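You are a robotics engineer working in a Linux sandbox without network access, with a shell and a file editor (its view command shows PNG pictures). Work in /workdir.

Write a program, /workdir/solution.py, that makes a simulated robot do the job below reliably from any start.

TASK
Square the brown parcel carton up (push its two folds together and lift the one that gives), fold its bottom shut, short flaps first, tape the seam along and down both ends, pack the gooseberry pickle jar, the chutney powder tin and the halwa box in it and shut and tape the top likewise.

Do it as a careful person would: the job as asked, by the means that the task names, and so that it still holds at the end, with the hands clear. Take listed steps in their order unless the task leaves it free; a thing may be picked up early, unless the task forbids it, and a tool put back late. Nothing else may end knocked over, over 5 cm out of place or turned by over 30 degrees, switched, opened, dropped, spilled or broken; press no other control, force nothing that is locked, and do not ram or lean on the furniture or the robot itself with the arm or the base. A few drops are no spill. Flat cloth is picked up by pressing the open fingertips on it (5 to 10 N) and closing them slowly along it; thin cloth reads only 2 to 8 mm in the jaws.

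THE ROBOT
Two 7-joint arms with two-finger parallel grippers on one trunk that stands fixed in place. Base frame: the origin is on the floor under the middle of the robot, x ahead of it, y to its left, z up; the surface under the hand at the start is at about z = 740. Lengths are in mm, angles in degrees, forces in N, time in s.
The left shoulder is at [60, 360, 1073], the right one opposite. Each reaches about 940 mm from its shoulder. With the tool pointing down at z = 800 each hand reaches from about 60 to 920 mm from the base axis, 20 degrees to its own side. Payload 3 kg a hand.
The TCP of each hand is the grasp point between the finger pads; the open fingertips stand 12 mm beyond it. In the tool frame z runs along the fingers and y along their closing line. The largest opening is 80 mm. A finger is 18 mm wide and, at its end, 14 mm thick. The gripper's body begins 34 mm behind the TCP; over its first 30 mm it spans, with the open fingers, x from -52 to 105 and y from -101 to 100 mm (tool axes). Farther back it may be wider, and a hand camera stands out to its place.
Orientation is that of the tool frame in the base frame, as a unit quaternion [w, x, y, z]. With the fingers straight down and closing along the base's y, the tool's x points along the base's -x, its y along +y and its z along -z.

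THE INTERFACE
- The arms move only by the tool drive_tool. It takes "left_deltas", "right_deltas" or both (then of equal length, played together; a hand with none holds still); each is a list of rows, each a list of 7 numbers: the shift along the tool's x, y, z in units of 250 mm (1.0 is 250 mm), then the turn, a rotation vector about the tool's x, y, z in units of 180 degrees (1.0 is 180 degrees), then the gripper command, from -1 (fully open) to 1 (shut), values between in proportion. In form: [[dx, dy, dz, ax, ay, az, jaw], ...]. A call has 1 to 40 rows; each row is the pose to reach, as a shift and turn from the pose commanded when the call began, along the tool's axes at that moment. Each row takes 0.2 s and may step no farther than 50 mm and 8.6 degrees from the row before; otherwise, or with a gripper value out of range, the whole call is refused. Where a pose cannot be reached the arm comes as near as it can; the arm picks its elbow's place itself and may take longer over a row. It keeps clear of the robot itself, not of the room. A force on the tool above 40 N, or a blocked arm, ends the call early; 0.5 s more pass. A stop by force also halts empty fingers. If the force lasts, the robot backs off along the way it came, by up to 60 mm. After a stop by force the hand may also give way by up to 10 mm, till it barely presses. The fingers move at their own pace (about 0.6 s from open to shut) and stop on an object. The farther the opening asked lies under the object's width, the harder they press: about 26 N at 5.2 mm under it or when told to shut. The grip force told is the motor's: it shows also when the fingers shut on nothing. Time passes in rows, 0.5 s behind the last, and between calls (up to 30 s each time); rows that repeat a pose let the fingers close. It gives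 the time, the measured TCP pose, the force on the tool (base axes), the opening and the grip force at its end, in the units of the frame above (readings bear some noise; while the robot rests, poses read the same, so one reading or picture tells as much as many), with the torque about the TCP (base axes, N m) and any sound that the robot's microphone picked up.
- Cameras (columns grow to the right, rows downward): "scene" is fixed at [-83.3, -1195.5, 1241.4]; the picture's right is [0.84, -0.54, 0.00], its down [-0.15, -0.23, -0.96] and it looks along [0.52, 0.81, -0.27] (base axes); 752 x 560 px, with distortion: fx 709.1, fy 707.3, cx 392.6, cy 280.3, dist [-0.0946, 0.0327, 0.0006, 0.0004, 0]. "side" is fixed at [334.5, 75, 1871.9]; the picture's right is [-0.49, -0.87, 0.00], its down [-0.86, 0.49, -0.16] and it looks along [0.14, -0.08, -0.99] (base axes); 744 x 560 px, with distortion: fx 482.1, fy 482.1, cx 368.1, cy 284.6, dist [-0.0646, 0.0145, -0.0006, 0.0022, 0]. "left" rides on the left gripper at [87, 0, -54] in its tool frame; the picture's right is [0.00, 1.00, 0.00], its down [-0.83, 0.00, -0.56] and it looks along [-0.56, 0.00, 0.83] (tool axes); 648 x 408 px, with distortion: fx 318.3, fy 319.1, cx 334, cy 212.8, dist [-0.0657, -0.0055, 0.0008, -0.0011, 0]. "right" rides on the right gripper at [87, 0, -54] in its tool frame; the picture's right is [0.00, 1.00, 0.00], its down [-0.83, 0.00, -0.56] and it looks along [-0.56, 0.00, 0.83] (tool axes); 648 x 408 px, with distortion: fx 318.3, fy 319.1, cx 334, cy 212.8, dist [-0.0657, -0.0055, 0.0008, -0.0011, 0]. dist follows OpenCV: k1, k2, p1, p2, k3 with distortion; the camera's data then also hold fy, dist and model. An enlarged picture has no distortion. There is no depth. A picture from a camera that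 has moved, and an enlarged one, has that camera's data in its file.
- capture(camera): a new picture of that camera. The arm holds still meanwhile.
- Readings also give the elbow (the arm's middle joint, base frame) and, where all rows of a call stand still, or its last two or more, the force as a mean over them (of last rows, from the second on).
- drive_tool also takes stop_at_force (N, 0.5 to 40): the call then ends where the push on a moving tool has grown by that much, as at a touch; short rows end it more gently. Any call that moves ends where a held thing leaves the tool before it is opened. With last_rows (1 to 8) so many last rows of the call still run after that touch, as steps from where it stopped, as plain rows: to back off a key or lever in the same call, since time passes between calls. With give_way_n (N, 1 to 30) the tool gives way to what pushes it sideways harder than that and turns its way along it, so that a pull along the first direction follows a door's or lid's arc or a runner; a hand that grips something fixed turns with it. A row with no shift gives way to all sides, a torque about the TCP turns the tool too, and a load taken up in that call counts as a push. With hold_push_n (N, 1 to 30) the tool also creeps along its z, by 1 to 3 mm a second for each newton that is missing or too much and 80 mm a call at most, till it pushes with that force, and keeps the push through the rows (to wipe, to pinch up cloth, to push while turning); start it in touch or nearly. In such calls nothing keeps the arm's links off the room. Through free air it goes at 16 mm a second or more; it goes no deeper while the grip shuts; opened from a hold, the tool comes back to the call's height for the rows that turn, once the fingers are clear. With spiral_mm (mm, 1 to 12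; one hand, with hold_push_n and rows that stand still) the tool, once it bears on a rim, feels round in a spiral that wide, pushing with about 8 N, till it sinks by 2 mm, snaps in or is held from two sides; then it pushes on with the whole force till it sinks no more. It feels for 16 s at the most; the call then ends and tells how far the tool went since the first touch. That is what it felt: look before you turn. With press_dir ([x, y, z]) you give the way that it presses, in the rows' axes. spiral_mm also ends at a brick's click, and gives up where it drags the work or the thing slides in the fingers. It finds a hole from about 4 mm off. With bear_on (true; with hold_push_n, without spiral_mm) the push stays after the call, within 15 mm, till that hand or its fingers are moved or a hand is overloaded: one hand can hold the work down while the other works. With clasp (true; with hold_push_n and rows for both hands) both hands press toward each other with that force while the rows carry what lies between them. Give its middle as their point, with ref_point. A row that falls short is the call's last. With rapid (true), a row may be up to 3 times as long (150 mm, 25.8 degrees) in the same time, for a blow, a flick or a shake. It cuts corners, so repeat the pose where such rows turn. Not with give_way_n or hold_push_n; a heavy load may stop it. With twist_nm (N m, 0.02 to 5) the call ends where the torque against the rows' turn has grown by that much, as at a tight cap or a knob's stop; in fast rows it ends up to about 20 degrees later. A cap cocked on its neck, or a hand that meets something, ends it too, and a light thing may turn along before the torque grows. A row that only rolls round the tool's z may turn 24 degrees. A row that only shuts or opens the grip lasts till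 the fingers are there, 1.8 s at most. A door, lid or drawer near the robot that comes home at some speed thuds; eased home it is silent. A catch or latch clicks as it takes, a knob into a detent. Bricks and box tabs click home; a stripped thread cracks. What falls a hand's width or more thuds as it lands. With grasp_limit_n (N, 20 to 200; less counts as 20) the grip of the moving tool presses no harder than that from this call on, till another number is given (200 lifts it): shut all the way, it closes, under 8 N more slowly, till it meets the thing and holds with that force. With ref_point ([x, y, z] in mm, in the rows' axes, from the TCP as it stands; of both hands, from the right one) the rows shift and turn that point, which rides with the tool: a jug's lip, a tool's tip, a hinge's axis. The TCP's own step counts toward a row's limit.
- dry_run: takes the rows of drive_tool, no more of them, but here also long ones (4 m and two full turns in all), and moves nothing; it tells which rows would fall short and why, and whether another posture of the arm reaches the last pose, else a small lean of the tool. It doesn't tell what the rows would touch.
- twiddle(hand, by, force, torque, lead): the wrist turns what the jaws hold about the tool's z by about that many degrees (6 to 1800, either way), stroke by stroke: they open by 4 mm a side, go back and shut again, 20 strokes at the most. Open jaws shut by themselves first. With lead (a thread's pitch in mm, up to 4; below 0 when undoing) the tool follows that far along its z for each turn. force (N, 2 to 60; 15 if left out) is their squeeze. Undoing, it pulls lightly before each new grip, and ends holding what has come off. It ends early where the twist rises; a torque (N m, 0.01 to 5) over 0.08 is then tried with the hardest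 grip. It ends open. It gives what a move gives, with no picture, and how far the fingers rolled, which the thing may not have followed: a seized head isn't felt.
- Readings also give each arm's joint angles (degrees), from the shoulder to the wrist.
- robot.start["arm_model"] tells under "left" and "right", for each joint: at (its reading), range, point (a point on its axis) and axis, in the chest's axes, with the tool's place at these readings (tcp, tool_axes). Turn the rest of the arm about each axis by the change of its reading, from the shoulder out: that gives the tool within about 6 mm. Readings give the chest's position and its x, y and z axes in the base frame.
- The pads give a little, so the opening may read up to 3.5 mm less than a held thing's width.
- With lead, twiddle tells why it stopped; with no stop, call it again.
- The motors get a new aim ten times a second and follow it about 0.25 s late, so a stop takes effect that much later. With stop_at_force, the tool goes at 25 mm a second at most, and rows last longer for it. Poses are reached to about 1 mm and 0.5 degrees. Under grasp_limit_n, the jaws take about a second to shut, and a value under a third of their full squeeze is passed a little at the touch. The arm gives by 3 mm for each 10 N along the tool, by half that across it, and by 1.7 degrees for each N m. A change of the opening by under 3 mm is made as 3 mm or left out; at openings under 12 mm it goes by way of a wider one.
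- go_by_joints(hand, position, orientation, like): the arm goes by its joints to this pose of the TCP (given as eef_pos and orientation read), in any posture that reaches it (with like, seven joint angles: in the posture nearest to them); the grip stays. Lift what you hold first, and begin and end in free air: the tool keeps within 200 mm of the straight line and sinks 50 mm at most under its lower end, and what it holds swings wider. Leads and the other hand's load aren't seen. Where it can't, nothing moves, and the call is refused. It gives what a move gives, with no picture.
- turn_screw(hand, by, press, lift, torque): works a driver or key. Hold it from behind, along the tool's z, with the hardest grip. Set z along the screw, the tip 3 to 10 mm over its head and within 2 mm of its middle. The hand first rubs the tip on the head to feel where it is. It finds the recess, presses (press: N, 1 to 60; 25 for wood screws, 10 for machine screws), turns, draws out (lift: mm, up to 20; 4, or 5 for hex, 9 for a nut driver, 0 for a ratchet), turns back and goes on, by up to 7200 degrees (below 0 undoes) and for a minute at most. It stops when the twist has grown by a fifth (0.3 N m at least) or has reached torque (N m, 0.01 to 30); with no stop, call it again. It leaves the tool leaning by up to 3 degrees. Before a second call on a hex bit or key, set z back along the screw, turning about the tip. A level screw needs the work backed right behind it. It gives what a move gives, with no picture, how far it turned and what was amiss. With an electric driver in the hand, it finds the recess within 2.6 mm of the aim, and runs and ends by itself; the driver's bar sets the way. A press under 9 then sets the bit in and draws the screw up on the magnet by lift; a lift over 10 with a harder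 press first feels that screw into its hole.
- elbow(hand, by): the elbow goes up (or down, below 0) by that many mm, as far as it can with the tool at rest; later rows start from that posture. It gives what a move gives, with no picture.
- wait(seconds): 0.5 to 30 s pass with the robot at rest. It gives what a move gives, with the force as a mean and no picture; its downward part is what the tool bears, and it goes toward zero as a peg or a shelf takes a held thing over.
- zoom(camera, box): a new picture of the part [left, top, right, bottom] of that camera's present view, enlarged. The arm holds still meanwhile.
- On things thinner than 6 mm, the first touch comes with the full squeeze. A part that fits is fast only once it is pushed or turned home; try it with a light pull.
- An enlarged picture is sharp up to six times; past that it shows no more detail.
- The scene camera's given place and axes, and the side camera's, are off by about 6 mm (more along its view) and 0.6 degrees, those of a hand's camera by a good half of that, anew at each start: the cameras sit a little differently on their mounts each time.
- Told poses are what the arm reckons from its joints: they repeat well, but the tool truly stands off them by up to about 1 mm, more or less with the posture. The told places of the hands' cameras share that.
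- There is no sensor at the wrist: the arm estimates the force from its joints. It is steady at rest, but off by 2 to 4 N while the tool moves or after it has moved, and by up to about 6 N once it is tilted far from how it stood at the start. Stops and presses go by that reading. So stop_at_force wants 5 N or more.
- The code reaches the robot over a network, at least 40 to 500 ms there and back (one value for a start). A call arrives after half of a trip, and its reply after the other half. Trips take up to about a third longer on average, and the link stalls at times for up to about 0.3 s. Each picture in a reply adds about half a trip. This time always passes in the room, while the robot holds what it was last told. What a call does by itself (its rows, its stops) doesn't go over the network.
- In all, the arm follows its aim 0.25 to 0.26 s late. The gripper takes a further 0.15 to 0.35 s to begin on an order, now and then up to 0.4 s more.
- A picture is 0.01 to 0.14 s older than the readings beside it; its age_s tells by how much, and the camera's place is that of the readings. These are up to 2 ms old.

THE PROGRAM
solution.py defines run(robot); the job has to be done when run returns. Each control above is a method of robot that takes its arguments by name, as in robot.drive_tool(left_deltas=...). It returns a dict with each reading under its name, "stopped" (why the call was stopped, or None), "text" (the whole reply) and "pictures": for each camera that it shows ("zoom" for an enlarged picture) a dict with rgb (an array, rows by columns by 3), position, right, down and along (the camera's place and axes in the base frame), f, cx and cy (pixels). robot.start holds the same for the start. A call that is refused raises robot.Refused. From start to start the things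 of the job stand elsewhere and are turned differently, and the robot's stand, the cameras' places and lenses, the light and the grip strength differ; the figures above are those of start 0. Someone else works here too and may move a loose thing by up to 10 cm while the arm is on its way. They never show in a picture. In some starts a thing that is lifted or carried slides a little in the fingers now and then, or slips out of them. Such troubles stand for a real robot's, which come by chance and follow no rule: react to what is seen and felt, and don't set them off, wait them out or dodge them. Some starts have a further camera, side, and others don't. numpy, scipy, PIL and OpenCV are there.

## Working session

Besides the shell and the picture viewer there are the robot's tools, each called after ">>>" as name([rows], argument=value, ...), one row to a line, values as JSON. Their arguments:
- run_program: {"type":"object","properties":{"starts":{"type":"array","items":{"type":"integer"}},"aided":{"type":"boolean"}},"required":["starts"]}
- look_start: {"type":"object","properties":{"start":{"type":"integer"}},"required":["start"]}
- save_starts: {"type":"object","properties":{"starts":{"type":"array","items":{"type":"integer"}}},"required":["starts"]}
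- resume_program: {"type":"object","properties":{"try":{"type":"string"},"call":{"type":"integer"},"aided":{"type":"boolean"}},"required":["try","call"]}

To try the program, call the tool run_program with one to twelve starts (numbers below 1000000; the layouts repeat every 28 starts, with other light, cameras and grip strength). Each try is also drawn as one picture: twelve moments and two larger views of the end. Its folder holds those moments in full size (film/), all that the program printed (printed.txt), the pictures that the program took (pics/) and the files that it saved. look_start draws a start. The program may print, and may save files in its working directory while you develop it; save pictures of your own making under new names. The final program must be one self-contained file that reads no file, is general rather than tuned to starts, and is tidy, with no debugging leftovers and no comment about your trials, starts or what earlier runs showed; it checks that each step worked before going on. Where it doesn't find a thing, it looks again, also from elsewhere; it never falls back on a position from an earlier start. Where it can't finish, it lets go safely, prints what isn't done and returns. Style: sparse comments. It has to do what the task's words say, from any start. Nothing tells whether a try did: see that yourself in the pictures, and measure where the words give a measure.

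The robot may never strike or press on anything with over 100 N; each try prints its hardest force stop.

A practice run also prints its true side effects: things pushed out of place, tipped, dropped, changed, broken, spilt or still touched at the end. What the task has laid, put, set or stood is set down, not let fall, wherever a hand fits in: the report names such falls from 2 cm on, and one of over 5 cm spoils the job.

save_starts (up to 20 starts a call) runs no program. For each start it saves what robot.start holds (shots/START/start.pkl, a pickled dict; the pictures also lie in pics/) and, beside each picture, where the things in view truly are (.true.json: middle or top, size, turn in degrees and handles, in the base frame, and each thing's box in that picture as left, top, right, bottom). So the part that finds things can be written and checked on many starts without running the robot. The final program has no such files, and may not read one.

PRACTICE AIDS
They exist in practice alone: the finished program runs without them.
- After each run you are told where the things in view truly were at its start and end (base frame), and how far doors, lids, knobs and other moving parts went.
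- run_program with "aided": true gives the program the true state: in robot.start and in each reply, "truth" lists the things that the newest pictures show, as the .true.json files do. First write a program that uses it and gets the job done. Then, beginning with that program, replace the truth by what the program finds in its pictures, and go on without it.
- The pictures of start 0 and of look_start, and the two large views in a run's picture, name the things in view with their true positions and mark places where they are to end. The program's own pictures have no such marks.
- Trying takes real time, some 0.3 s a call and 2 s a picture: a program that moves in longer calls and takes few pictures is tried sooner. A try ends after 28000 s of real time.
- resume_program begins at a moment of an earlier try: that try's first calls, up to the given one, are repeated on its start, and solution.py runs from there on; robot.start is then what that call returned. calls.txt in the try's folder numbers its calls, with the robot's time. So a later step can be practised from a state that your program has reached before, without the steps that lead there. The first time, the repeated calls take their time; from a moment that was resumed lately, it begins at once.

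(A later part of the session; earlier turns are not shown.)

```bash
cd /workdir; python3 -c "
import json,pickle
for s in range(28):
    d=json.load(open(f'shots/{s}/pics/000_scene.true.json'))
    L=[v for v in d.values() if isinstance(v,list)][0]
    T={x['name']:x for x in L}
    st=pickle.load(open(f'shots/{s}/start.pkl','rb'))
    print('==',s, list(st['pictures']), st['left_eef_pos'], st['right_eef_pos'], st['chest position'], st['pictures']['scene']['position'], st['pictures']['side']['position'] if 'side' in st['pictures'] else '')
    for n,x in T.items():
        if 'size' in x: print('    ',n,x.get('centre',x.get('top')),x['size'],x['yaw'],x.get('handles',''),x.get('foot_top_z',''))
    print('    ',[ (n.replace('brown parcel carton ',''),x['now']) for n,x in T.items() if 'wall' in n])
"
```

```text
== 0 ['scene', 'right', 'left', 'side'] [418.5, 338.6, 989.7] [590.8, -165.8, 1003.6] [0.2, 0.1, 1072.9] [  -83.3 -1195.5  1241.4] [ 334.5   75.  1871.9]
     brown parcel carton [439.0, -9.0, 742.0] [200.0, 101.0, 4.0] -83.0  [740.0, 743.0]
     gooseberry pickle jar [520.0, 349.0, 782.0] [54.0, 54.0, 68.0] -154.0  [748.0, 816.0]
     brown parcel carton inside [394.0, -14.0, 813.0] [188.0, 128.0] -83.0  
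     chutney powder tin [560.0, 269.0, 783.0] [55.0, 55.0, 70.0] -154.0  [748.0, 818.0]
     halwa box [600.0, 188.0, 778.0] [80.0, 40.0, 60.0] -154.0  [748.0, 808.0]
     food board [560.0, 269.0, 744.0] [110.0, 270.0, 8.0] -154.0  [740.0, 748.0]
     blue tape gun [518.0, -354.0, 769.0] [307.0, 125.0, 58.0] 17.0 [[434.0, -398.0, 769.0]] [740.0, 798.0]
     carton leaflet [834.0, -346.0, 873.0] [420.0, 193.0, 265.0] -101.0  [740.0, 1005.0]
     [('back wall', 178.0), ('right wall', 2.0)]
== 1 ['scene', 'right', 'left', 'side'] [620.0, 118.9, 1046.1] [593.7, -335.8, 1099.4] [0.1, 0.0, 1073.1] [ 253.1 -129.2 1879.3] [ 233.5 -955.  1545.9]
     gooseberry pickle jar [596.0, 6.0, 782.0] [54.0, 54.0, 68.0] -1.0  [748.0, 816.0]
     brown parcel carton inside [347.0, -187.0, 813.0] [188.0, 128.0] -93.0  
     chutney powder tin [597.0, 96.0, 783.0] [55.0, 55.0, 70.0] -1.0  [748.0, 818.0]
     halwa box [598.0, 186.0, 778.0] [80.0, 40.0, 60.0] -1.0  [748.0, 808.0]
     food board [597.0, 96.0, 744.0] [110.0, 270.0, 8.0] -1.0  [740.0, 748.0]
     carton leaflet [758.0, -527.0, 873.0] [420.0, 193.0, 265.0] -97.0  [740.0, 1005.0]
     blue tape gun [460.0, -538.0, 769.0] [307.0, 125.0, 58.0] 10.0 [[371.0, -571.0, 769.0]] [740.0, 798.0]
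     [('back wall', 178.0), ('right wall', 2.0), ('left wall', 2.0)]
== 2 ['scene', 'right', 'left', 'side'] [506.5, 145.9, 1095.3] [438.1, -304.2, 1040.8] [0.0, 0.0, 1073.0] [  156.  -1025.4  1157.1] [ 447.4   44.1 1831.9]
     brown parcel carton [589.0, -202.0, 742.0] [200.0, 101.0, 4.0] -67.0  [740.0, 743.0]
     gooseberry pickle jar [614.0, 47.0, 782.0] [54.0, 54.0, 68.0] -39.0  [748.0, 816.0]
     brown parcel carton inside [548.0, -220.0, 813.0] [188.0, 128.0] -67.0  
     chutney powder tin [671.0, 117.0, 783.0] [55.0, 55.0, 70.0] -39.0  [748.0, 818.0]
     halwa box [728.0, 187.0, 778.0] [80.0, 40.0, 60.0] -39.0  [748.0, 808.0]
     food board [671.0, 117.0, 744.0] [110.0, 270.0, 8.0] -39.0  [740.0, 748.0]
     blue tape gun [597.0, -544.0, 769.0] [307.0, 125.0, 58.0] 13.0 [[510.0, -582.0, 769.0]] [740.0, 798.0]
     [('left wall', 2.0), ('back wall', 178.0)]
== 3 ['scene', 'right', 'left', 'side'] [610.8, 131.9, 1063.8] [500.3, -357.3, 1036.2] [-0.1, 0.0, 1073.0] [ 388.6  650.7 1289.3] [ 489.2 -169.2 1884.4]
     brown parcel carton [571.0, -185.0, 742.0] [200.0, 101.0, 4.0] -31.0  [740.0, 743.0]
     gooseberry pickle jar [429.0, 109.0, 782.0] [54.0, 54.0, 68.0] -62.0  [748.0, 816.0]
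     brown parcel carton inside [548.0, -223.0, 813.0] [188.0, 128.0] -31.0  
     chutney powder tin [508.0, 151.0, 783.0] [55.0, 55.0, 70.0] -62.0  [748.0, 818.0]
     halwa box [588.0, 192.0, 778.0] [80.0, 40.0, 60.0] -62.0  [748.0, 808.0]
     blue tape gun [568.0, -503.0, 769.0] [307.0, 125.0, 58.0] 22.0 [[488.0, -554.0, 769.0]] [740.0, 798.0]
     food board [508.0, 151.0, 744.0] [110.0, 270.0, 8.0] -62.0  [740.0, 748.0]
     [('left wall', 2.0), ('back wall', 178.0)]
== 4 ['scene', 'right', 'left', 'side'] [566.3, 277.4, 991.3] [536.9, -210.2, 1029.1] [-0.2, -0.0, 1073.0] [ 230.3 -932.  1076.2] [ 471.8  -30.4 1845.7]
     brown parcel carton [631.0, -101.0, 742.0] [200.0, 101.0, 4.0] -73.0  [740.0, 743.0]
     gooseberry pickle jar [487.0, 149.0, 782.0] [54.0, 54.0, 68.0] -36.0  [748.0, 816.0]
     brown parcel carton inside [589.0, -113.0, 813.0] [188.0, 128.0] -73.0  
     chutney powder tin [540.0, 222.0, 783.0] [55.0, 55.0, 70.0] -36.0  [748.0, 818.0]
     halwa box [593.0, 295.0, 778.0] [80.0, 40.0, 60.0] -36.0  [748.0, 808.0]
     food board [540.0, 222.0, 744.0] [110.0, 270.0, 8.0] -36.0  [740.0, 748.0]
     blue tape gun [594.0, -433.0, 769.0] [307.0, 125.0, 58.0] 13.0 [[507.0, -472.0, 769.0]] [740.0, 798.0]
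     [('back wall', 178.0), ('left wall', 2.0)]
== 5 ['scene', 'right', 'left', 'side'] [544.9, 259.0, 1004.1] [559.3, -190.5, 1075.1] [-0.0, 0.1, 1072.9] [  29.3 -865.6 1280.1] [ 769.4  -25.8 1884.1]
     brown parcel carton [623.0, -68.0, 742.0] [200.0, 101.0, 4.0] -93.0  [740.0, 743.0]
     gooseberry pickle jar [569.0, 321.0, 782.0] [54.0, 54.0, 68.0] -165.0  [748.0, 816.0]
     brown parcel carton inside [579.0, -66.0, 813.0] [188.0, 128.0] -93.0  
     chutney powder tin [592.0, 234.0, 783.0] [55.0, 55.0, 70.0] -165.0  [748.0, 818.0]
     halwa box [615.0, 147.0, 778.0] [80.0, 40.0, 60.0] -165.0  [748.0, 808.0]
     food board [592.0, 234.0, 744.0] [110.0, 270.0, 8.0] -165.0  [740.0, 748.0]
     blue tape gun [581.0, -390.0, 769.0] [307.0, 125.0, 58.0] 9.0 [[491.0, -422.0, 769.0]] [740.0, 798.0]
     [('back wall', 178.0), ('right wall', 2.0), ('left wall', 2.0)]
== 6 ['scene', 'right', 'left', 'side'] [592.7, 167.2, 1007.8] [455.1, -266.1, 1040.1] [0.1, 0.0, 1073.1] [  -16.2 -1011.1  1088.3] [ 236.3   31.4 1818.7]
     brown parcel carton [477.0, -138.0, 742.0] [200.0, 101.0, 4.0] -96.0  [740.0, 743.0]
     gooseberry pickle jar [562.0, 189.0, 782.0] [54.0, 54.0, 68.0] 139.0  [748.0, 816.0]
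     brown parcel carton inside [433.0, -133.0, 813.0] [188.0, 128.0] -96.0  
     chutney powder tin [503.0, 121.0, 783.0] [55.0, 55.0, 70.0] 139.0  [748.0, 818.0]
     halwa box [444.0, 52.0, 778.0] [80.0, 40.0, 60.0] 139.0  [748.0, 808.0]
     food board [503.0, 121.0, 744.0] [110.0, 270.0, 8.0] 139.0  [740.0, 748.0]
     [('back wall', 178.0), ('right wall', 2.0), ('left wall', 2.0)]
== 7 ['scene', 'right', 'left', 'side'] [623.4, 237.6, 1084.3] [514.3, -227.2, 1069.4] [-0.0, 0.0, 1073.0] [   38.5 -1175.5  1377.8] [ 3.6600e+02 -1.1000e+00  1.8003e+03]
     brown parcel carton [638.0, -57.0, 742.0] [200.0, 101.0, 4.0] -89.0  [740.0, 743.0]
     gooseberry pickle jar [736.0, 161.0, 782.0] [54.0, 54.0, 68.0] 73.0  [748.0, 816.0]
     brown parcel carton inside [593.0, -57.0, 813.0] [188.0, 128.0] -89.0  
     chutney powder tin [650.0, 187.0, 783.0] [55.0, 55.0, 70.0] 73.0  [748.0, 818.0]
     halwa box [563.0, 213.0, 778.0] [80.0, 40.0, 60.0] 73.0  [748.0, 808.0]
     food board [650.0, 187.0, 744.0] [110.0, 270.0, 8.0] 73.0  [740.0, 748.0]
     blue tape gun [619.0, -463.0, 769.0] [307.0, 125.0, 58.0] -13.0 [[524.0, -459.0, 769.0]] [740.0, 798.0]
     [('back wall', 178.0), ('right wall', 2.0), ('left wall', 2.0)]
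== 8 ['scene', 'right', 'left', 'side'] [521.4, 263.3, 1031.5] [608.6, -173.8, 1057.9] [-0.0, -0.0, 1073.0] [  76.   655.5 1165.3] [ 303.9   14.3 2175.3]
     brown parcel carton [590.0, -10.0, 742.0] [200.0, 101.0, 4.0] -90.0  [740.0, 743.0]
     gooseberry pickle jar [541.0, 244.0, 782.0] [54.0, 54.0, 68.0] -79.0  [748.0, 816.0]
     brown parcel carton inside [545.0, -10.0, 813.0] [188.0, 128.0] -90.0  
     chutney powder tin [629.0, 261.0, 783.0] [55.0, 55.0, 70.0] -79.0  [748.0, 818.0]
     halwa box [717.0, 278.0, 778.0] [80.0, 40.0, 60.0] -79.0  [748.0, 808.0]
     food board [629.0, 261.0, 744.0] [110.0, 270.0, 8.0] -79.0  [740.0, 748.0]
     blue tape gun [620.0, -380.0, 769.0] [307.0, 125.0, 58.0] 10.0 [[531.0, -413.0, 769.0]] [740.0, 798.0]
     [('back wall', 178.0), ('left wall', 2.0)]
== 9 ['scene', 'right', 'left', 'side'] [526.8, 270.1, 1088.1] [479.1, -211.4, 1044.7] [0.0, 0.1, 1073.2] [  213.  -1032.   1204.1] [ 362.8  108.4 1826.2]
     brown parcel carton [548.0, -78.0, 742.0] [200.0, 101.0, 4.0] -80.0  [740.0, 743.0]
     gooseberry pickle jar [672.0, 163.0, 782.0] [54.0, 54.0, 68.0] 81.0  [748.0, 816.0]
     brown parcel carton inside [504.0, -86.0, 813.0] [188.0, 128.0] -80.0  
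     chutney powder tin [583.0, 177.0, 783.0] [55.0, 55.0, 70.0] 81.0  [748.0, 818.0]
     halwa box [494.0, 190.0, 778.0] [80.0, 40.0, 60.0] 81.0  [748.0, 808.0]
     food board [583.0, 177.0, 744.0] [110.0, 270.0, 8.0] 81.0  [740.0, 748.0]
     [('back wall', 178.0), ('right wall', 2.0), ('left wall', 2.0)]
== 10 ['scene', 'right', 'left', 'side'] [525.2, 232.5, 1080.2] [554.1, -174.2, 1093.7] [-0.0, 0.0, 1072.9] [  -77.3 -1185.7  1431.1] [ 444.9   50.5 1828.9]
     brown parcel carton [585.0, -77.0, 742.0] [200.0, 101.0, 4.0] -38.0  [740.0, 743.0]
     gooseberry pickle jar [590.0, 184.0, 782.0] [54.0, 54.0, 68.0] -98.0  [748.0, 816.0]
     brown parcel carton inside [557.0, -113.0, 813.0] [188.0, 128.0] -38.0  
     chutney powder tin [679.0, 172.0, 783.0] [55.0, 55.0, 70.0] -98.0  [748.0, 818.0]
     halwa box [768.0, 160.0, 778.0] [80.0, 40.0, 60.0] -98.0  [748.0, 808.0]
     food board [679.0, 172.0, 744.0] [110.0, 270.0, 8.0] -98.0  [740.0, 748.0]
     blue tape gun [617.0, -482.0, 769.0] [307.0, 125.0, 58.0] 24.0 [[538.0, -536.0, 769.0]] [740.0, 798.0]
     [('left wall', 2.0), ('back wall', 178.0)]
== 11 ['scene', 'right', 'left', 'side'] [534.1, 303.2, 1073.2] [542.8, -203.9, 1076.8] [-0.1, -0.0, 1072.9] [  208.  -1010.9  1191.2] [ 242.7   54.8 1841.4]
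     brown parcel carton [547.0, -85.0, 742.0] [200.0, 101.0, 4.0] -79.0  [740.0, 743.0]
     gooseberry pickle jar [619.0, 295.0, 782.0] [54.0, 54.0, 68.0] -140.0  [748.0, 816.0]
     brown parcel carton inside [503.0, -94.0, 813.0] [188.0, 128.0] -79.0  
     chutney powder tin [677.0, 226.0, 783.0] [55.0, 55.0, 70.0] -140.0  [748.0, 818.0]
     halwa box [734.0, 156.0, 778.0] [80.0, 40.0, 60.0] -140.0  [748.0, 808.0]
     food board [677.0, 226.0, 744.0] [110.0, 270.0, 8.0] -140.0  [740.0, 748.0]
     [('back wall', 178.0), ('right wall', 2.0), ('left wall', 2.0)]
== 12 ['scene', 'right', 'left', 'side'] [671.5, 138.5, 1098.6] [490.3, -319.5, 1049.7] [0.1, -0.1, 1072.9] [ 151.4  927.9 1279.3] [ 114.2  100.8 2111.3]
     brown parcel carton [528.0, -242.0, 742.0] [200.0, 101.0, 4.0] -122.0  [740.0, 743.0]
     gooseberry pickle jar [618.0, -25.0, 782.0] [54.0, 54.0, 68.0] 38.0  [748.0, 816.0]
     brown parcel carton inside [490.0, -219.0, 813.0] [188.0, 128.0] -122.0  
     chutney powder tin [563.0, 47.0, 783.0] [55.0, 55.0, 70.0] 38.0  [748.0, 818.0]
     halwa box [508.0, 118.0, 778.0] [80.0, 40.0, 60.0] 38.0  [748.0, 808.0]
     food board [563.0, 47.0, 744.0] [110.0, 270.0, 8.0] 38.0  [740.0, 748.0]
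     blue tape gun [513.0, -588.0, 769.0] [307.0, 125.0, 58.0] 9.0 [[424.0, -620.0, 769.0]] [740.0, 798.0]
     [('back wall', 178.0), ('left wall', 2.0)]
== 13 ['scene', 'right', 'left', 'side'] [499.5, 250.9, 1091.0] [604.1, -240.7, 1091.0] [-0.1, -0.0, 1072.8] [  -48.7 -1230.4  1357.4] [ 633.     9.5 1868.3]
     brown parcel carton [657.0, -117.0, 742.0] [200.0, 101.0, 4.0] -63.0  [740.0, 743.0]
     gooseberry pickle jar [521.0, 119.0, 782.0] [54.0, 54.0, 68.0] -59.0  [748.0, 816.0]
     brown parcel carton inside [617.0, -137.0, 813.0] [188.0, 128.0] -63.0  
     chutney powder tin [598.0, 165.0, 783.0] [55.0, 55.0, 70.0] -59.0  [748.0, 818.0]
     halwa box [675.0, 211.0, 778.0] [80.0, 40.0, 60.0] -59.0  [748.0, 808.0]
     food board [598.0, 165.0, 744.0] [110.0, 270.0, 8.0] -59.0  [740.0, 748.0]
     blue tape gun [655.0, -458.0, 769.0] [307.0, 125.0, 58.0] 7.0 [[565.0, -487.0, 769.0]] [740.0, 798.0]
     [('back wall', 178.0), ('left wall', 2.0)]
== 14 ['scene', 'right', 'left', 'side'] [579.5, 146.5, 1090.8] [543.8, -330.7, 1033.2] [-0.1, -0.0, 1072.9] [ -68.1  773.8 1376. ] [ 311.4    4.2 1800.3]
     brown parcel carton [540.0, -210.0, 742.0] [200.0, 101.0, 4.0] -90.0  [740.0, 743.0]
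     gooseberry pickle jar [423.0, 83.0, 782.0] [54.0, 54.0, 68.0] -85.0  [748.0, 816.0]
     brown parcel carton inside [495.0, -210.0, 813.0] [188.0, 128.0] -90.0  
     chutney powder tin [513.0, 90.0, 783.0] [55.0, 55.0, 70.0] -86.0  [748.0, 818.0]
     halwa box [603.0, 97.0, 778.0] [80.0, 40.0, 60.0] -85.0  [748.0, 808.0]
     food board [513.0, 90.0, 744.0] [110.0, 270.0, 8.0] -85.0  [740.0, 748.0]
     blue tape gun [570.0, -580.0, 769.0] [307.0, 125.0, 58.0] 10.0 [[481.0, -613.0, 769.0]] [740.0, 798.0]
     [('back wall', 178.0), ('left wall', 2.0)]
== 15 ['scene', 'right', 'left', 'side'] [462.1, 250.7, 1056.1] [526.3, -117.5, 1065.9] [-0.1, -0.1, 1073.0] [ 157.4 -950.7 1108.7] [ 809.8   72.5 1854.2]
     brown parcel carton [590.0, -60.0, 742.0] [200.0, 101.0, 4.0] -90.0  [740.0, 743.0]
     gooseberry pickle jar [528.0, 151.0, 782.0] [54.0, 54.0, 68.0] 3.0  [748.0, 816.0]
     brown parcel carton inside [545.0, -60.0, 813.0] [188.0, 128.0] -90.0  
     chutney powder tin [523.0, 241.0, 783.0] [55.0, 55.0, 70.0] 3.0  [748.0, 818.0]
     halwa box [518.0, 331.0, 778.0] [80.0, 40.0, 60.0] 3.0  [748.0, 808.0]
     food board [523.0, 241.0, 744.0] [110.0, 270.0, 8.0] 3.0  [740.0, 748.0]
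     [('back wall', 178.0), ('left wall', 2.0), ('right wall', 2.0)]
== 16 ['scene', 'right', 'left', 'side'] [645.2, 185.4, 1079.7] [506.2, -334.9, 1084.3] [-0.1, -0.2, 1072.9] [  68.5 -991.5 1312.5] [ 245.9  -26.6 1838.6]
     brown parcel carton [525.0, -205.0, 742.0] [200.0, 101.0, 4.0] -80.0  [740.0, 743.0]
     gooseberry pickle jar [543.0, 198.0, 782.0] [54.0, 54.0, 68.0] -119.0  [748.0, 816.0]
     brown parcel carton inside [481.0, -213.0, 813.0] [188.0, 128.0] -80.0  
     chutney powder tin [621.0, 155.0, 783.0] [55.0, 55.0, 70.0] -119.0  [748.0, 818.0]
     halwa box [700.0, 111.0, 778.0] [80.0, 40.0, 60.0] -119.0  [748.0, 808.0]
     food board [621.0, 155.0, 744.0] [110.0, 270.0, 8.0] -119.0  [740.0, 748.0]
     blue tape gun [567.0, -530.0, 769.0] [307.0, 125.0, 58.0] 35.0 [[500.0, -597.0, 769.0]] [740.0, 798.0]
     [('back wall', 178.0), ('right wall', 2.0), ('left wall', 2.0)]
== 17 ['scene', 'right', 'left', 'side'] [573.0, 146.6, 1038.2] [580.9, -266.9, 1099.9] [0.2, 0.2, 1073.0] [ -93.6 -841.4 1233.1] [ 323.3  -78.7 1824.2]
     brown parcel carton [557.0, -128.0, 742.0] [200.0, 101.0, 4.0] -88.0  [740.0, 743.0]
     gooseberry pickle jar [719.0, 83.0, 782.0] [54.0, 54.0, 68.0] 75.0  [748.0, 816.0]
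     brown parcel carton inside [513.0, -129.0, 813.0] [188.0, 128.0] -88.0  
     chutney powder tin [633.0, 107.0, 783.0] [55.0, 55.0, 70.0] 75.0  [748.0, 818.0]
     halwa box [546.0, 130.0, 778.0] [80.0, 40.0, 60.0] 75.0  [748.0, 808.0]
     food board [633.0, 107.0, 744.0] [110.0, 270.0, 8.0] 75.0  [740.0, 748.0]
     [('back wall', 178.0), ('right wall', 2.0), ('left wall', 2.0)]
== 18 ['scene', 'right', 'left', 'side'] [636.7, 205.1, 998.5] [636.8, -208.1, 1016.6] [0.0, 0.0, 1073.0] [ -18.5 -923.2 1110.3] [ 326.7 -119.8 1862.3]
     brown parcel carton [540.0, -110.0, 742.0] [200.0, 101.0, 4.0] -90.0  [740.0, 743.0]
     gooseberry pickle jar [552.0, 243.0, 782.0] [54.0, 54.0, 68.0] -125.0  [748.0, 816.0]
     brown parcel carton inside [495.0, -110.0, 813.0] [188.0, 128.0] -90.0  
     chutney powder tin [626.0, 192.0, 783.0] [55.0, 55.0, 70.0] -125.0  [748.0, 818.0]
     halwa box [700.0, 141.0, 778.0] [80.0, 40.0, 60.0] -125.0  [748.0, 808.0]
     food board [626.0, 192.0, 744.0] [110.0, 270.0, 8.0] -125.0  [740.0, 748.0]
     [('back wall', 178.0), ('right wall', 2.0), ('left wall', 2.0)]
== 19 ['scene', 'right', 'left', 'side'] [530.1, 288.7, 1026.4] [504.3, -172.9, 991.8] [0.0, 0.1, 1072.9] [ 394.5  835.6 1188.5] [ 529.1  141.3 1862.8]
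     brown parcel carton [697.0, -32.0, 742.0] [200.0, 101.0, 4.0] -101.0  [740.0, 743.0]
     gooseberry pickle jar [813.0, 200.0, 782.0] [54.0, 54.0, 68.0] 13.0  [748.0, 816.0]
     brown parcel carton inside [653.0, -23.0, 813.0] [188.0, 128.0] -101.0  
     chutney powder tin [793.0, 288.0, 783.0] [55.0, 55.0, 70.0] 13.0  [748.0, 818.0]
     halwa box [773.0, 376.0, 778.0] [80.0, 40.0, 60.0] 13.0  [748.0, 808.0]
     blue tape gun [720.0, -380.0, 769.0] [307.0, 125.0, 58.0] 10.0 [[631.0, -413.0, 769.0]] [740.0, 798.0]
     food board [793.0, 288.0, 744.0] [110.0, 270.0, 8.0] 13.0  [740.0, 748.0]
     [('back wall', 178.0), ('left wall', 2.0)]
== 20 ['scene', 'right', 'left', 'side'] [627.4, 309.3, 1045.2] [583.1, -350.2, 1036.0] [-0.1, -0.0, 1072.9] [-104.9 -820.9 1100.8] [ 428.   -49.1 1894.1]
     brown parcel carton [648.0, -151.0, 742.0] [200.0, 101.0, 4.0] -61.0  [740.0, 743.0]
     gooseberry pickle jar [745.0, 182.0, 782.0] [54.0, 54.0, 68.0] 76.0  [748.0, 816.0]
     brown parcel carton inside [609.0, -173.0, 813.0] [188.0, 128.0] -61.0  
     chutney powder tin [658.0, 204.0, 783.0] [55.0, 55.0, 70.0] 76.0  [748.0, 818.0]
     halwa box [570.0, 225.0, 778.0] [80.0, 40.0, 60.0] 76.0  [748.0, 808.0]
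     blue tape gun [666.0, -485.0, 769.0] [307.0, 125.0, 58.0] 27.0 [[590.0, -543.0, 769.0]] [740.0, 798.0]
     food board [658.0, 204.0, 744.0] [110.0, 270.0, 8.0] 76.0  [740.0, 748.0]
     [('back wall', 178.0), ('left wall', 2.0)]
== 21 ['scene', 'right', 'left', 'side'] [477.3, 356.4, 1022.7] [478.8, -76.6, 1003.8] [0.1, 0.2, 1072.9] [  32.6 -880.5 1139. ] [ 929.9 -102.4 2160.8]
     brown parcel carton [490.0, -10.0, 742.0] [200.0, 101.0, 4.0] -90.0  [740.0, 743.0]
     gooseberry pickle jar [606.0, 249.0, 782.0] [54.0, 54.0, 68.0] 59.0  [748.0, 816.0]
     brown parcel carton inside [445.0, -10.0, 813.0] [188.0, 128.0] -90.0  
     chutney powder tin [529.0, 295.0, 783.0] [55.0, 55.0, 70.0] 59.0  [748.0, 818.0]
     halwa box [452.0, 341.0, 778.0] [80.0, 40.0, 60.0] 59.0  [748.0, 808.0]
     food board [529.0, 295.0, 744.0] [110.0, 270.0, 8.0] 59.0  [740.0, 748.0]
     [('back wall', 178.0), ('left wall', 2.0), ('right wall', 2.0)]
== 22 ['scene', 'right', 'left', 'side'] [636.2, 168.8, 1049.3] [642.9, -235.5, 1064.4] [0.0, -0.0, 1072.9] [  137.  -1022.9  1189.5] [ 242.  -162.  1856.6]
     brown parcel carton [504.0, -125.0, 742.0] [200.0, 101.0, 4.0] -77.0  [740.0, 743.0]
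     gooseberry pickle jar [537.0, 245.0, 782.0] [54.0, 54.0, 68.0] -168.0  [748.0, 816.0]
     brown parcel carton inside [460.0, -135.0, 813.0] [188.0, 128.0] -77.0  
     chutney powder tin [556.0, 157.0, 783.0] [55.0, 55.0, 70.0] -168.0  [748.0, 818.0]
     halwa box [575.0, 69.0, 778.0] [80.0, 40.0, 60.0] -168.0  [748.0, 808.0]
     food board [556.0, 157.0, 744.0] [110.0, 270.0, 8.0] -168.0  [740.0, 748.0]
     blue tape gun [550.0, -429.0, 769.0] [307.0, 125.0, 58.0] 11.0 [[462.0, -463.0, 769.0]] [740.0, 798.0]
     [('back wall', 178.0), ('right wall', 2.0), ('left wall', 2.0)]
== 23 ['scene', 'right', 'left', 'side'] [653.7, 204.7, 1087.8] [594.1, -310.8, 1084.1] [-0.1, -0.2, 1072.9] [  -1.4 -958.7 1203.1] [ 241.1   99.9 2182.3]
     brown parcel carton [540.0, -160.0, 742.0] [200.0, 101.0, 4.0] -90.0  [740.0, 743.0]
     gooseberry pickle jar [466.0, 227.0, 782.0] [54.0, 54.0, 68.0] -157.0  [748.0, 816.0]
     brown parcel carton inside [495.0, -160.0, 813.0] [188.0, 128.0] -90.0  
     chutney powder tin [502.0, 144.0, 783.0] [55.0, 55.0, 70.0] -157.0  [748.0, 818.0]
     halwa box [538.0, 61.0, 778.0] [80.0, 40.0, 60.0] -157.0  [748.0, 808.0]
     blue tape gun [570.0, -530.0, 769.0] [307.0, 125.0, 58.0] 10.0 [[481.0, -563.0, 769.0]] [740.0, 798.0]
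     food board [502.0, 144.0, 744.0] [110.0, 270.0, 8.0] -157.0  [740.0, 748.0]
     [('back wall', 178.0), ('right wall', 2.0), ('left wall', 2.0)]
== 24 ['scene', 'right', 'left', 'side'] [553.3, 164.8, 1063.1] [492.0, -247.5, 1065.6] [-0.1, -0.1, 1073.0] [ -37.1 -853.6 1164.2] [ 393.3   17.3 1857.2]
     brown parcel carton [688.0, -136.0, 742.0] [200.0, 101.0, 4.0] -103.0  [740.0, 743.0]
     gooseberry pickle jar [632.0, 260.0, 782.0] [54.0, 54.0, 68.0] 158.0  [748.0, 816.0]
     brown parcel carton inside [644.0, -126.0, 813.0] [188.0, 128.0] -103.0  
     chutney powder tin [599.0, 177.0, 783.0] [55.0, 55.0, 70.0] 158.0  [748.0, 818.0]
     halwa box [566.0, 93.0, 778.0] [80.0, 40.0, 60.0] 158.0  [748.0, 808.0]
     food board [599.0, 177.0, 744.0] [110.0, 270.0, 8.0] 158.0  [740.0, 748.0]
     [('back wall', 178.0), ('right wall', 2.0), ('left wall', 2.0)]
== 25 ['scene', 'right', 'left', 'side'] [508.1, 125.5, 1044.0] [563.2, -371.2, 1067.6] [0.0, -0.3, 1073.1] [   52.8 -1292.3  1330.3] [ 731.5 -186.7 1856.3]
     brown parcel carton [638.0, -186.0, 742.0] [200.0, 101.0, 4.0] -87.0  [740.0, 743.0]
     gooseberry pickle jar [827.0, 166.0, 782.0] [54.0, 54.0, 68.0] 106.0  [748.0, 816.0]
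     brown parcel carton inside [593.0, -188.0, 813.0] [188.0, 128.0] -87.0  
     chutney powder tin [740.0, 141.0, 783.0] [55.0, 55.0, 70.0] 106.0  [748.0, 818.0]
     halwa box [653.0, 117.0, 778.0] [80.0, 40.0, 60.0] 106.0  [748.0, 808.0]
     blue tape gun [641.0, -523.0, 769.0] [307.0, 125.0, 58.0] 6.0 [[550.0, -550.0, 769.0]] [740.0, 798.0]
     food board [740.0, 141.0, 744.0] [110.0, 270.0, 8.0] 106.0  [740.0, 748.0]
     [('back wall', 178.0), ('right wall', 2.0), ('left wall', 2.0)]
== 26 ['scene', 'right', 'left', 'side'] [528.8, 153.0, 1070.0] [471.7, -288.7, 1097.5] [0.0, -0.0, 1072.8] [  45.3 -886.  1138. ] [ 461.7   21.1 1784.2]
     brown parcel carton [690.0, -160.0, 742.0] [200.0, 101.0, 4.0] -90.0  [740.0, 743.0]
     gooseberry pickle jar [632.0, 26.0, 782.0] [54.0, 54.0, 68.0] -80.0  [748.0, 816.0]
     brown parcel carton inside [645.0, -160.0, 813.0] [188.0, 128.0] -90.0  
     chutney powder tin [721.0, 41.0, 783.0] [55.0, 55.0, 70.0] -81.0  [748.0, 818.0]
     halwa box [810.0, 56.0, 778.0] [80.0, 40.0, 60.0] -80.0  [748.0, 808.0]
     food board [721.0, 41.0, 744.0] [110.0, 270.0, 8.0] -80.0  [740.0, 748.0]
     [('back wall', 178.0), ('right wall', 2.0), ('left wall', 2.0)]
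== 27 ['scene', 'right', 'left', 'side'] [553.6, 300.2, 1064.5] [610.2, -177.9, 1093.4] [-0.1, -0.2, 1072.9] [ 175.4  724.1 1251.3] [ 530.7  121.5 1843.9]
     brown parcel carton [491.0, 3.0, 742.0] [200.0, 101.0, 4.0] -88.0  [740.0, 743.0]
     gooseberry pickle jar [694.0, 268.0, 782.0] [54.0, 54.0, 68.0] 104.0  [748.0, 816.0]
     brown parcel carton inside [446.0, 1.0, 813.0] [188.0, 128.0] -88.0  
     chutney powder tin [607.0, 246.0, 783.0] [55.0, 55.0, 70.0] 104.0  [748.0, 818.0]
     halwa box [520.0, 224.0, 778.0] [80.0, 40.0, 60.0] 104.0  [748.0, 808.0]
     food board [607.0, 246.0, 744.0] [110.0, 270.0, 8.0] 104.0  [740.0, 748.0]
     carton leaflet [855.0, -381.0, 873.0] [420.0, 193.0, 265.0] -96.0  [740.0, 1005.0]
     blue tape gun [554.0, -439.0, 769.0] [307.0, 125.0, 58.0] 9.0 [[464.0, -470.0, 769.0]] [740.0, 798.0]
     [('back wall', 178.0), ('left wall', 2.0)]
```

```bash
cd /workdir; mkdir -p view; python3 -c "
import cv2,numpy as np
for k in range(0,28,12):
    ims=[cv2.imread(f'shots/{s}/pics/000_side.png') for s in range(k,min(k+12,28))]
    ims=[cv2.resize(i,(496,373)) for i in ims]
    while len(ims)%4: ims.append(np.zeros_like(ims[0]))
    cv2.imwrite(f'view/side{k}.png',np.vstack([np.hstack(ims[i:i+4]) for i in range(0,len(ims),4)]))
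    ims=[cv2.imread(f'shots/{s}/pics/000_scene.png') for s in range(k,min(k+12,28))]
    ims=[cv2.resize(i,(496,373)) for i in ims]
    while len(ims)%4: ims.append(np.zeros_like(ims[0]))
    cv2.imwrite(f'view/scene{k}.png',np.vstack([np.hstack(ims[i:i+4]) for i in range(0,len(ims),4)]))
"
```

```text
(no output)
```

View /workdir/view/side0.png

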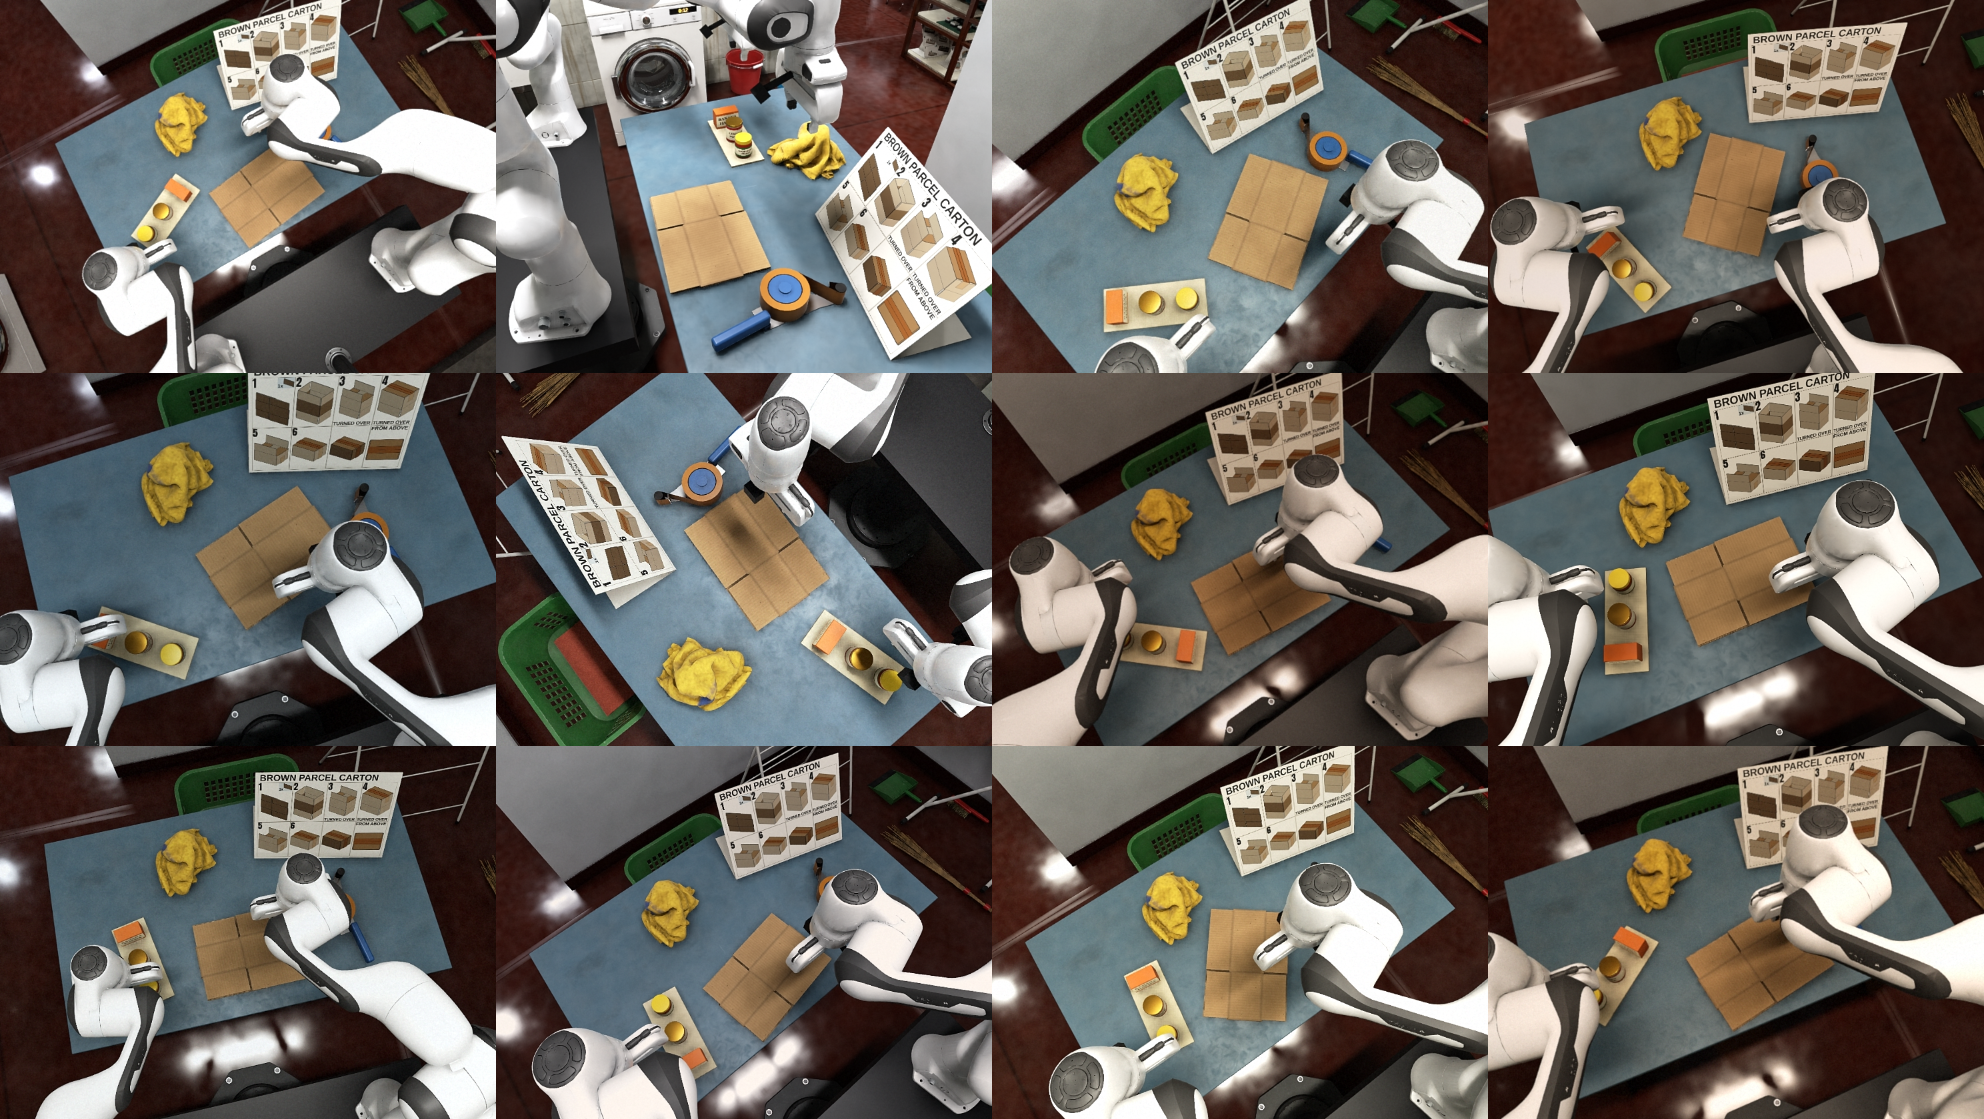

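View /workdir/view/scene0.png

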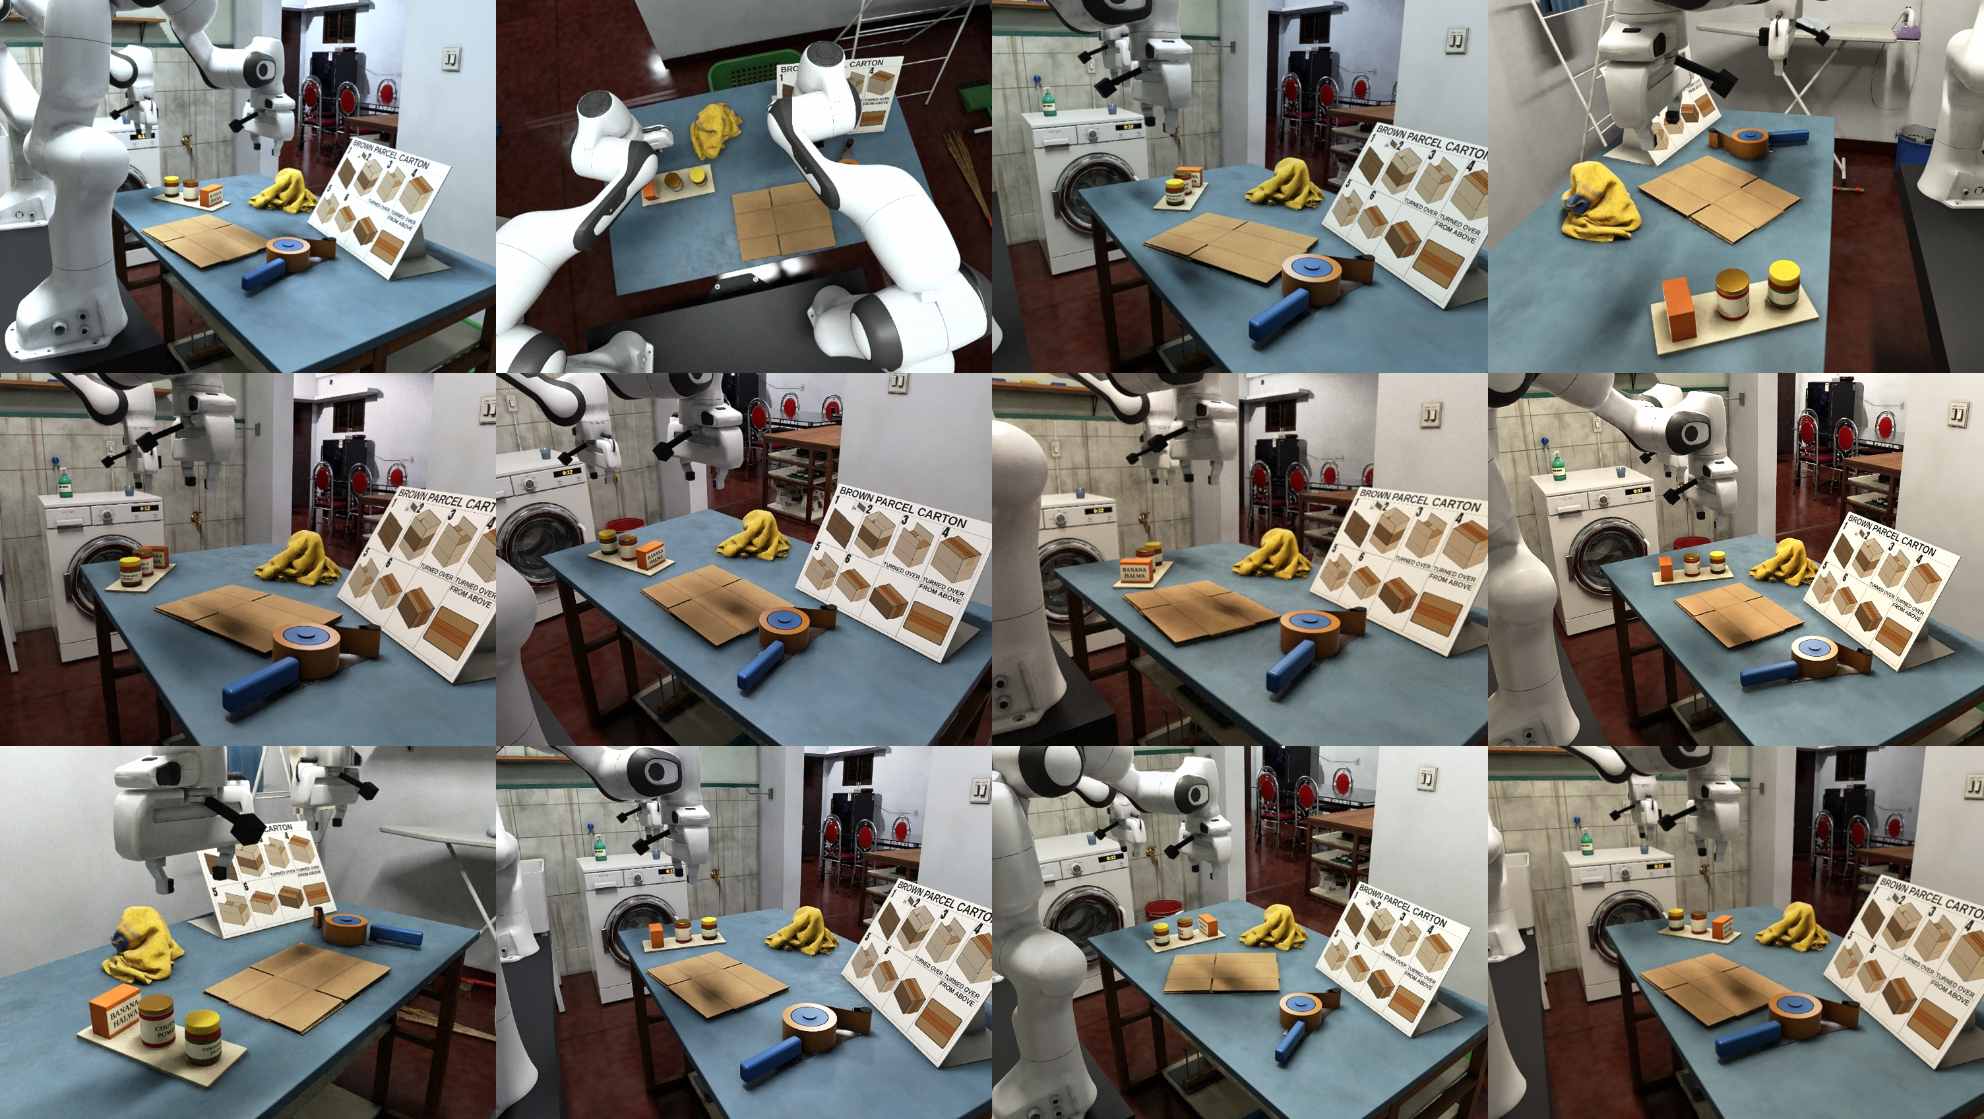

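```bash
cd /workdir; cat > lib0.py <<'EOF'
import numpy as np, cv2, math
from scipy.spatial.transform import Rotation as Rot, Slerp
np.set_printoptions(precision=1, suppress=True, linewidth=200)
def V(*a): return np.array(a, float)
def unit(v):
    v=np.asarray(v,float); return v/np.linalg.norm(v)
def q2R(q): return Rot.from_quat([q[1],q[2],q[3],q[0]]).as_matrix()
def R2q(R):
    q=Rot.from_matrix(R).as_quat(); return [float(q[3]),float(q[0]),float(q[1]),float(q[2])]
def rot(axis,deg): return Rot.from_rotvec(unit(axis)*math.radians(deg)).as_matrix()
def frame(z,x):
    z=unit(z); x=np.asarray(x,float); x=unit(x-z*(x@z)); return np.column_stack([x,np.cross(z,x),z])
DOWN=frame([0,0,-1],[-1,0,0])
UP=V(0,0,1)
class Bot:
    def __init__(s,robot):
        s.r=robot; s.last=robot.start; s.jaw={}; s.cmd={}
        for h in('left','right'):
            s.cmd[h]=s.pose(h)
            w=s.last[h+'_grip_width']
            s.jaw[h]=1.0 if s.last[h+'_grasp_force']>3 else 1-w/40
    def pose(s,h): return np.array(s.last[h+'_eef_pos'],float),q2R(s.last[h+'_orientation'])
    def F(s,h): return np.array(s.last[h+'_ft_force'],float)
    def show(s,tag=''):
        L=s.last
        print(tag,'t',L['t'],'stopped',L['stopped'])
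        for h in('left','right'):
            print('   ',h,L[h+'_eef_pos'],'F',L[h+'_ft_force'],'T',L[h+'_torque'],'w',L[h+'_grip_width'],L[h+'_grasp_force'],'q',L[h+'_joint angles'])
    def rows(s,paths,**kw):
        n=max(len(p) for p in paths.values())
        for i in range(0,n,40):
            args={}
            for h,p in paths.items():
                p=list(p)+[p[-1]]*(n-len(p)); p0,R0=s.cmd[h]
                args[h+'_deltas']=[[*map(float,R0.T@(a-p0)/250),*map(float,Rot.from_matrix(R0.T@R).as_rotvec()/math.pi),float(np.clip(j,-1,1))] for a,R,j in p[i:i+40]]
            s.last=s.r.drive_tool(**args,**kw)
            for h,p in paths.items():
                e=p[min(i+39,len(p)-1)]; s.jaw[h]=e[2]
                s.cmd[h]=s.pose(h) if s.last['stopped'] else (e[0],e[1])
            if s.last['stopped']: break
        return s.last
    def seg(s,a,b,step=45,turn=8,n=None):
        ang=math.degrees(Rot.from_matrix(a[1].T@b[1]).magnitude())
        n=n or max(1,math.ceil(np.linalg.norm(b[0]-a[0])/step),math.ceil(ang/turn))
        rv=Rot.from_matrix(a[1].T@b[1]).as_rotvec()
        return [(a[0]+(b[0]-a[0])*t,a[1]@Rot.from_rotvec(rv*t).as_matrix(),b[2]) for t in np.arange(1,n+1)/n]
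    def path(s,h,way,step=45,turn=8):
        a=(*s.cmd[h],s.jaw[h]); out=[]
        for w in way:
            b=(np.asarray(w[0],float) if w[0] is not None else a[0], w[1] if len(w)>1 and w[1] is not None else a[1], 1-w[2]/40 if len(w)>2 and w[2] is not None else a[2])
            out+=s.seg(a,b,step,turn); a=b
        return out
    def go(s,left=None,right=None,step=45,turn=8,**kw):
        return s.rows({h:s.path(h,w,step,turn) for h,w in(('left',left),('right',right)) if w},**kw)
def look_pose(cam,target,xhint):
    al=unit(np.asarray(target,float)-cam); r=np.cross(np.asarray(xhint,float),al); r=unit(r); d=np.cross(al,r)
    C=np.column_stack([r,d,al]); T=np.column_stack([V(0,1,0),unit([-.83,0,-.56]),unit([-.56,0,.83])])
    R=C@T.T
    return np.asarray(cam,float)-R@V(87,0,-54),R
EOF
cat > exp1.py <<'EOF'
def run(robot):
    b=Bot(robot)
    print([m for m in dir(robot) if not m.startswith('_')])
    p,R=look_pose(V(500,-300,1080),V(830,-346,880),V(0,0,-1))
    print(p,R)
    r=b.go(right=[(p,R)]); print(r['text']); print(list(r['pictures']))
    r=robot.zoom(camera='right',box=[130,60,540,340]); print(r['text'])
    robot.zoom(camera='right',box=[130,60,340,220])
    robot.zoom(camera='right',box=[330,60,540,220])
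    robot.zoom(camera='right',box=[130,180,340,340])
    robot.zoom(camera='right',box=[330,180,540,340])
    p,R=look_pose(V(480,-365,1080),V(518,-354,770),V(1,0,0))
    r=b.go(right=[(p,R)]); b.show()
    robot.zoom(camera='right',box=[204,20,464,408])
    robot.zoom(camera='right',box=[234,250,434,408])
    robot.zoom(camera='scene',box=[350,330,530,450])
    robot.zoom(camera='scene',box=[230,300,430,420])
    p,R=look_pose(V(500,-150,900),V(600,-320,770),V(0,0,-1))
    p,R=look_pose(V(400,-80,1080),V(450,-80,740),V(1,0,0))
    r=b.go(right=[(p,R)]); b.show()
    robot.zoom(camera='right',box=[130,60,540,360])
EOF
cat lib0.py exp1.py > solution.py
```

```text
(no output)
```

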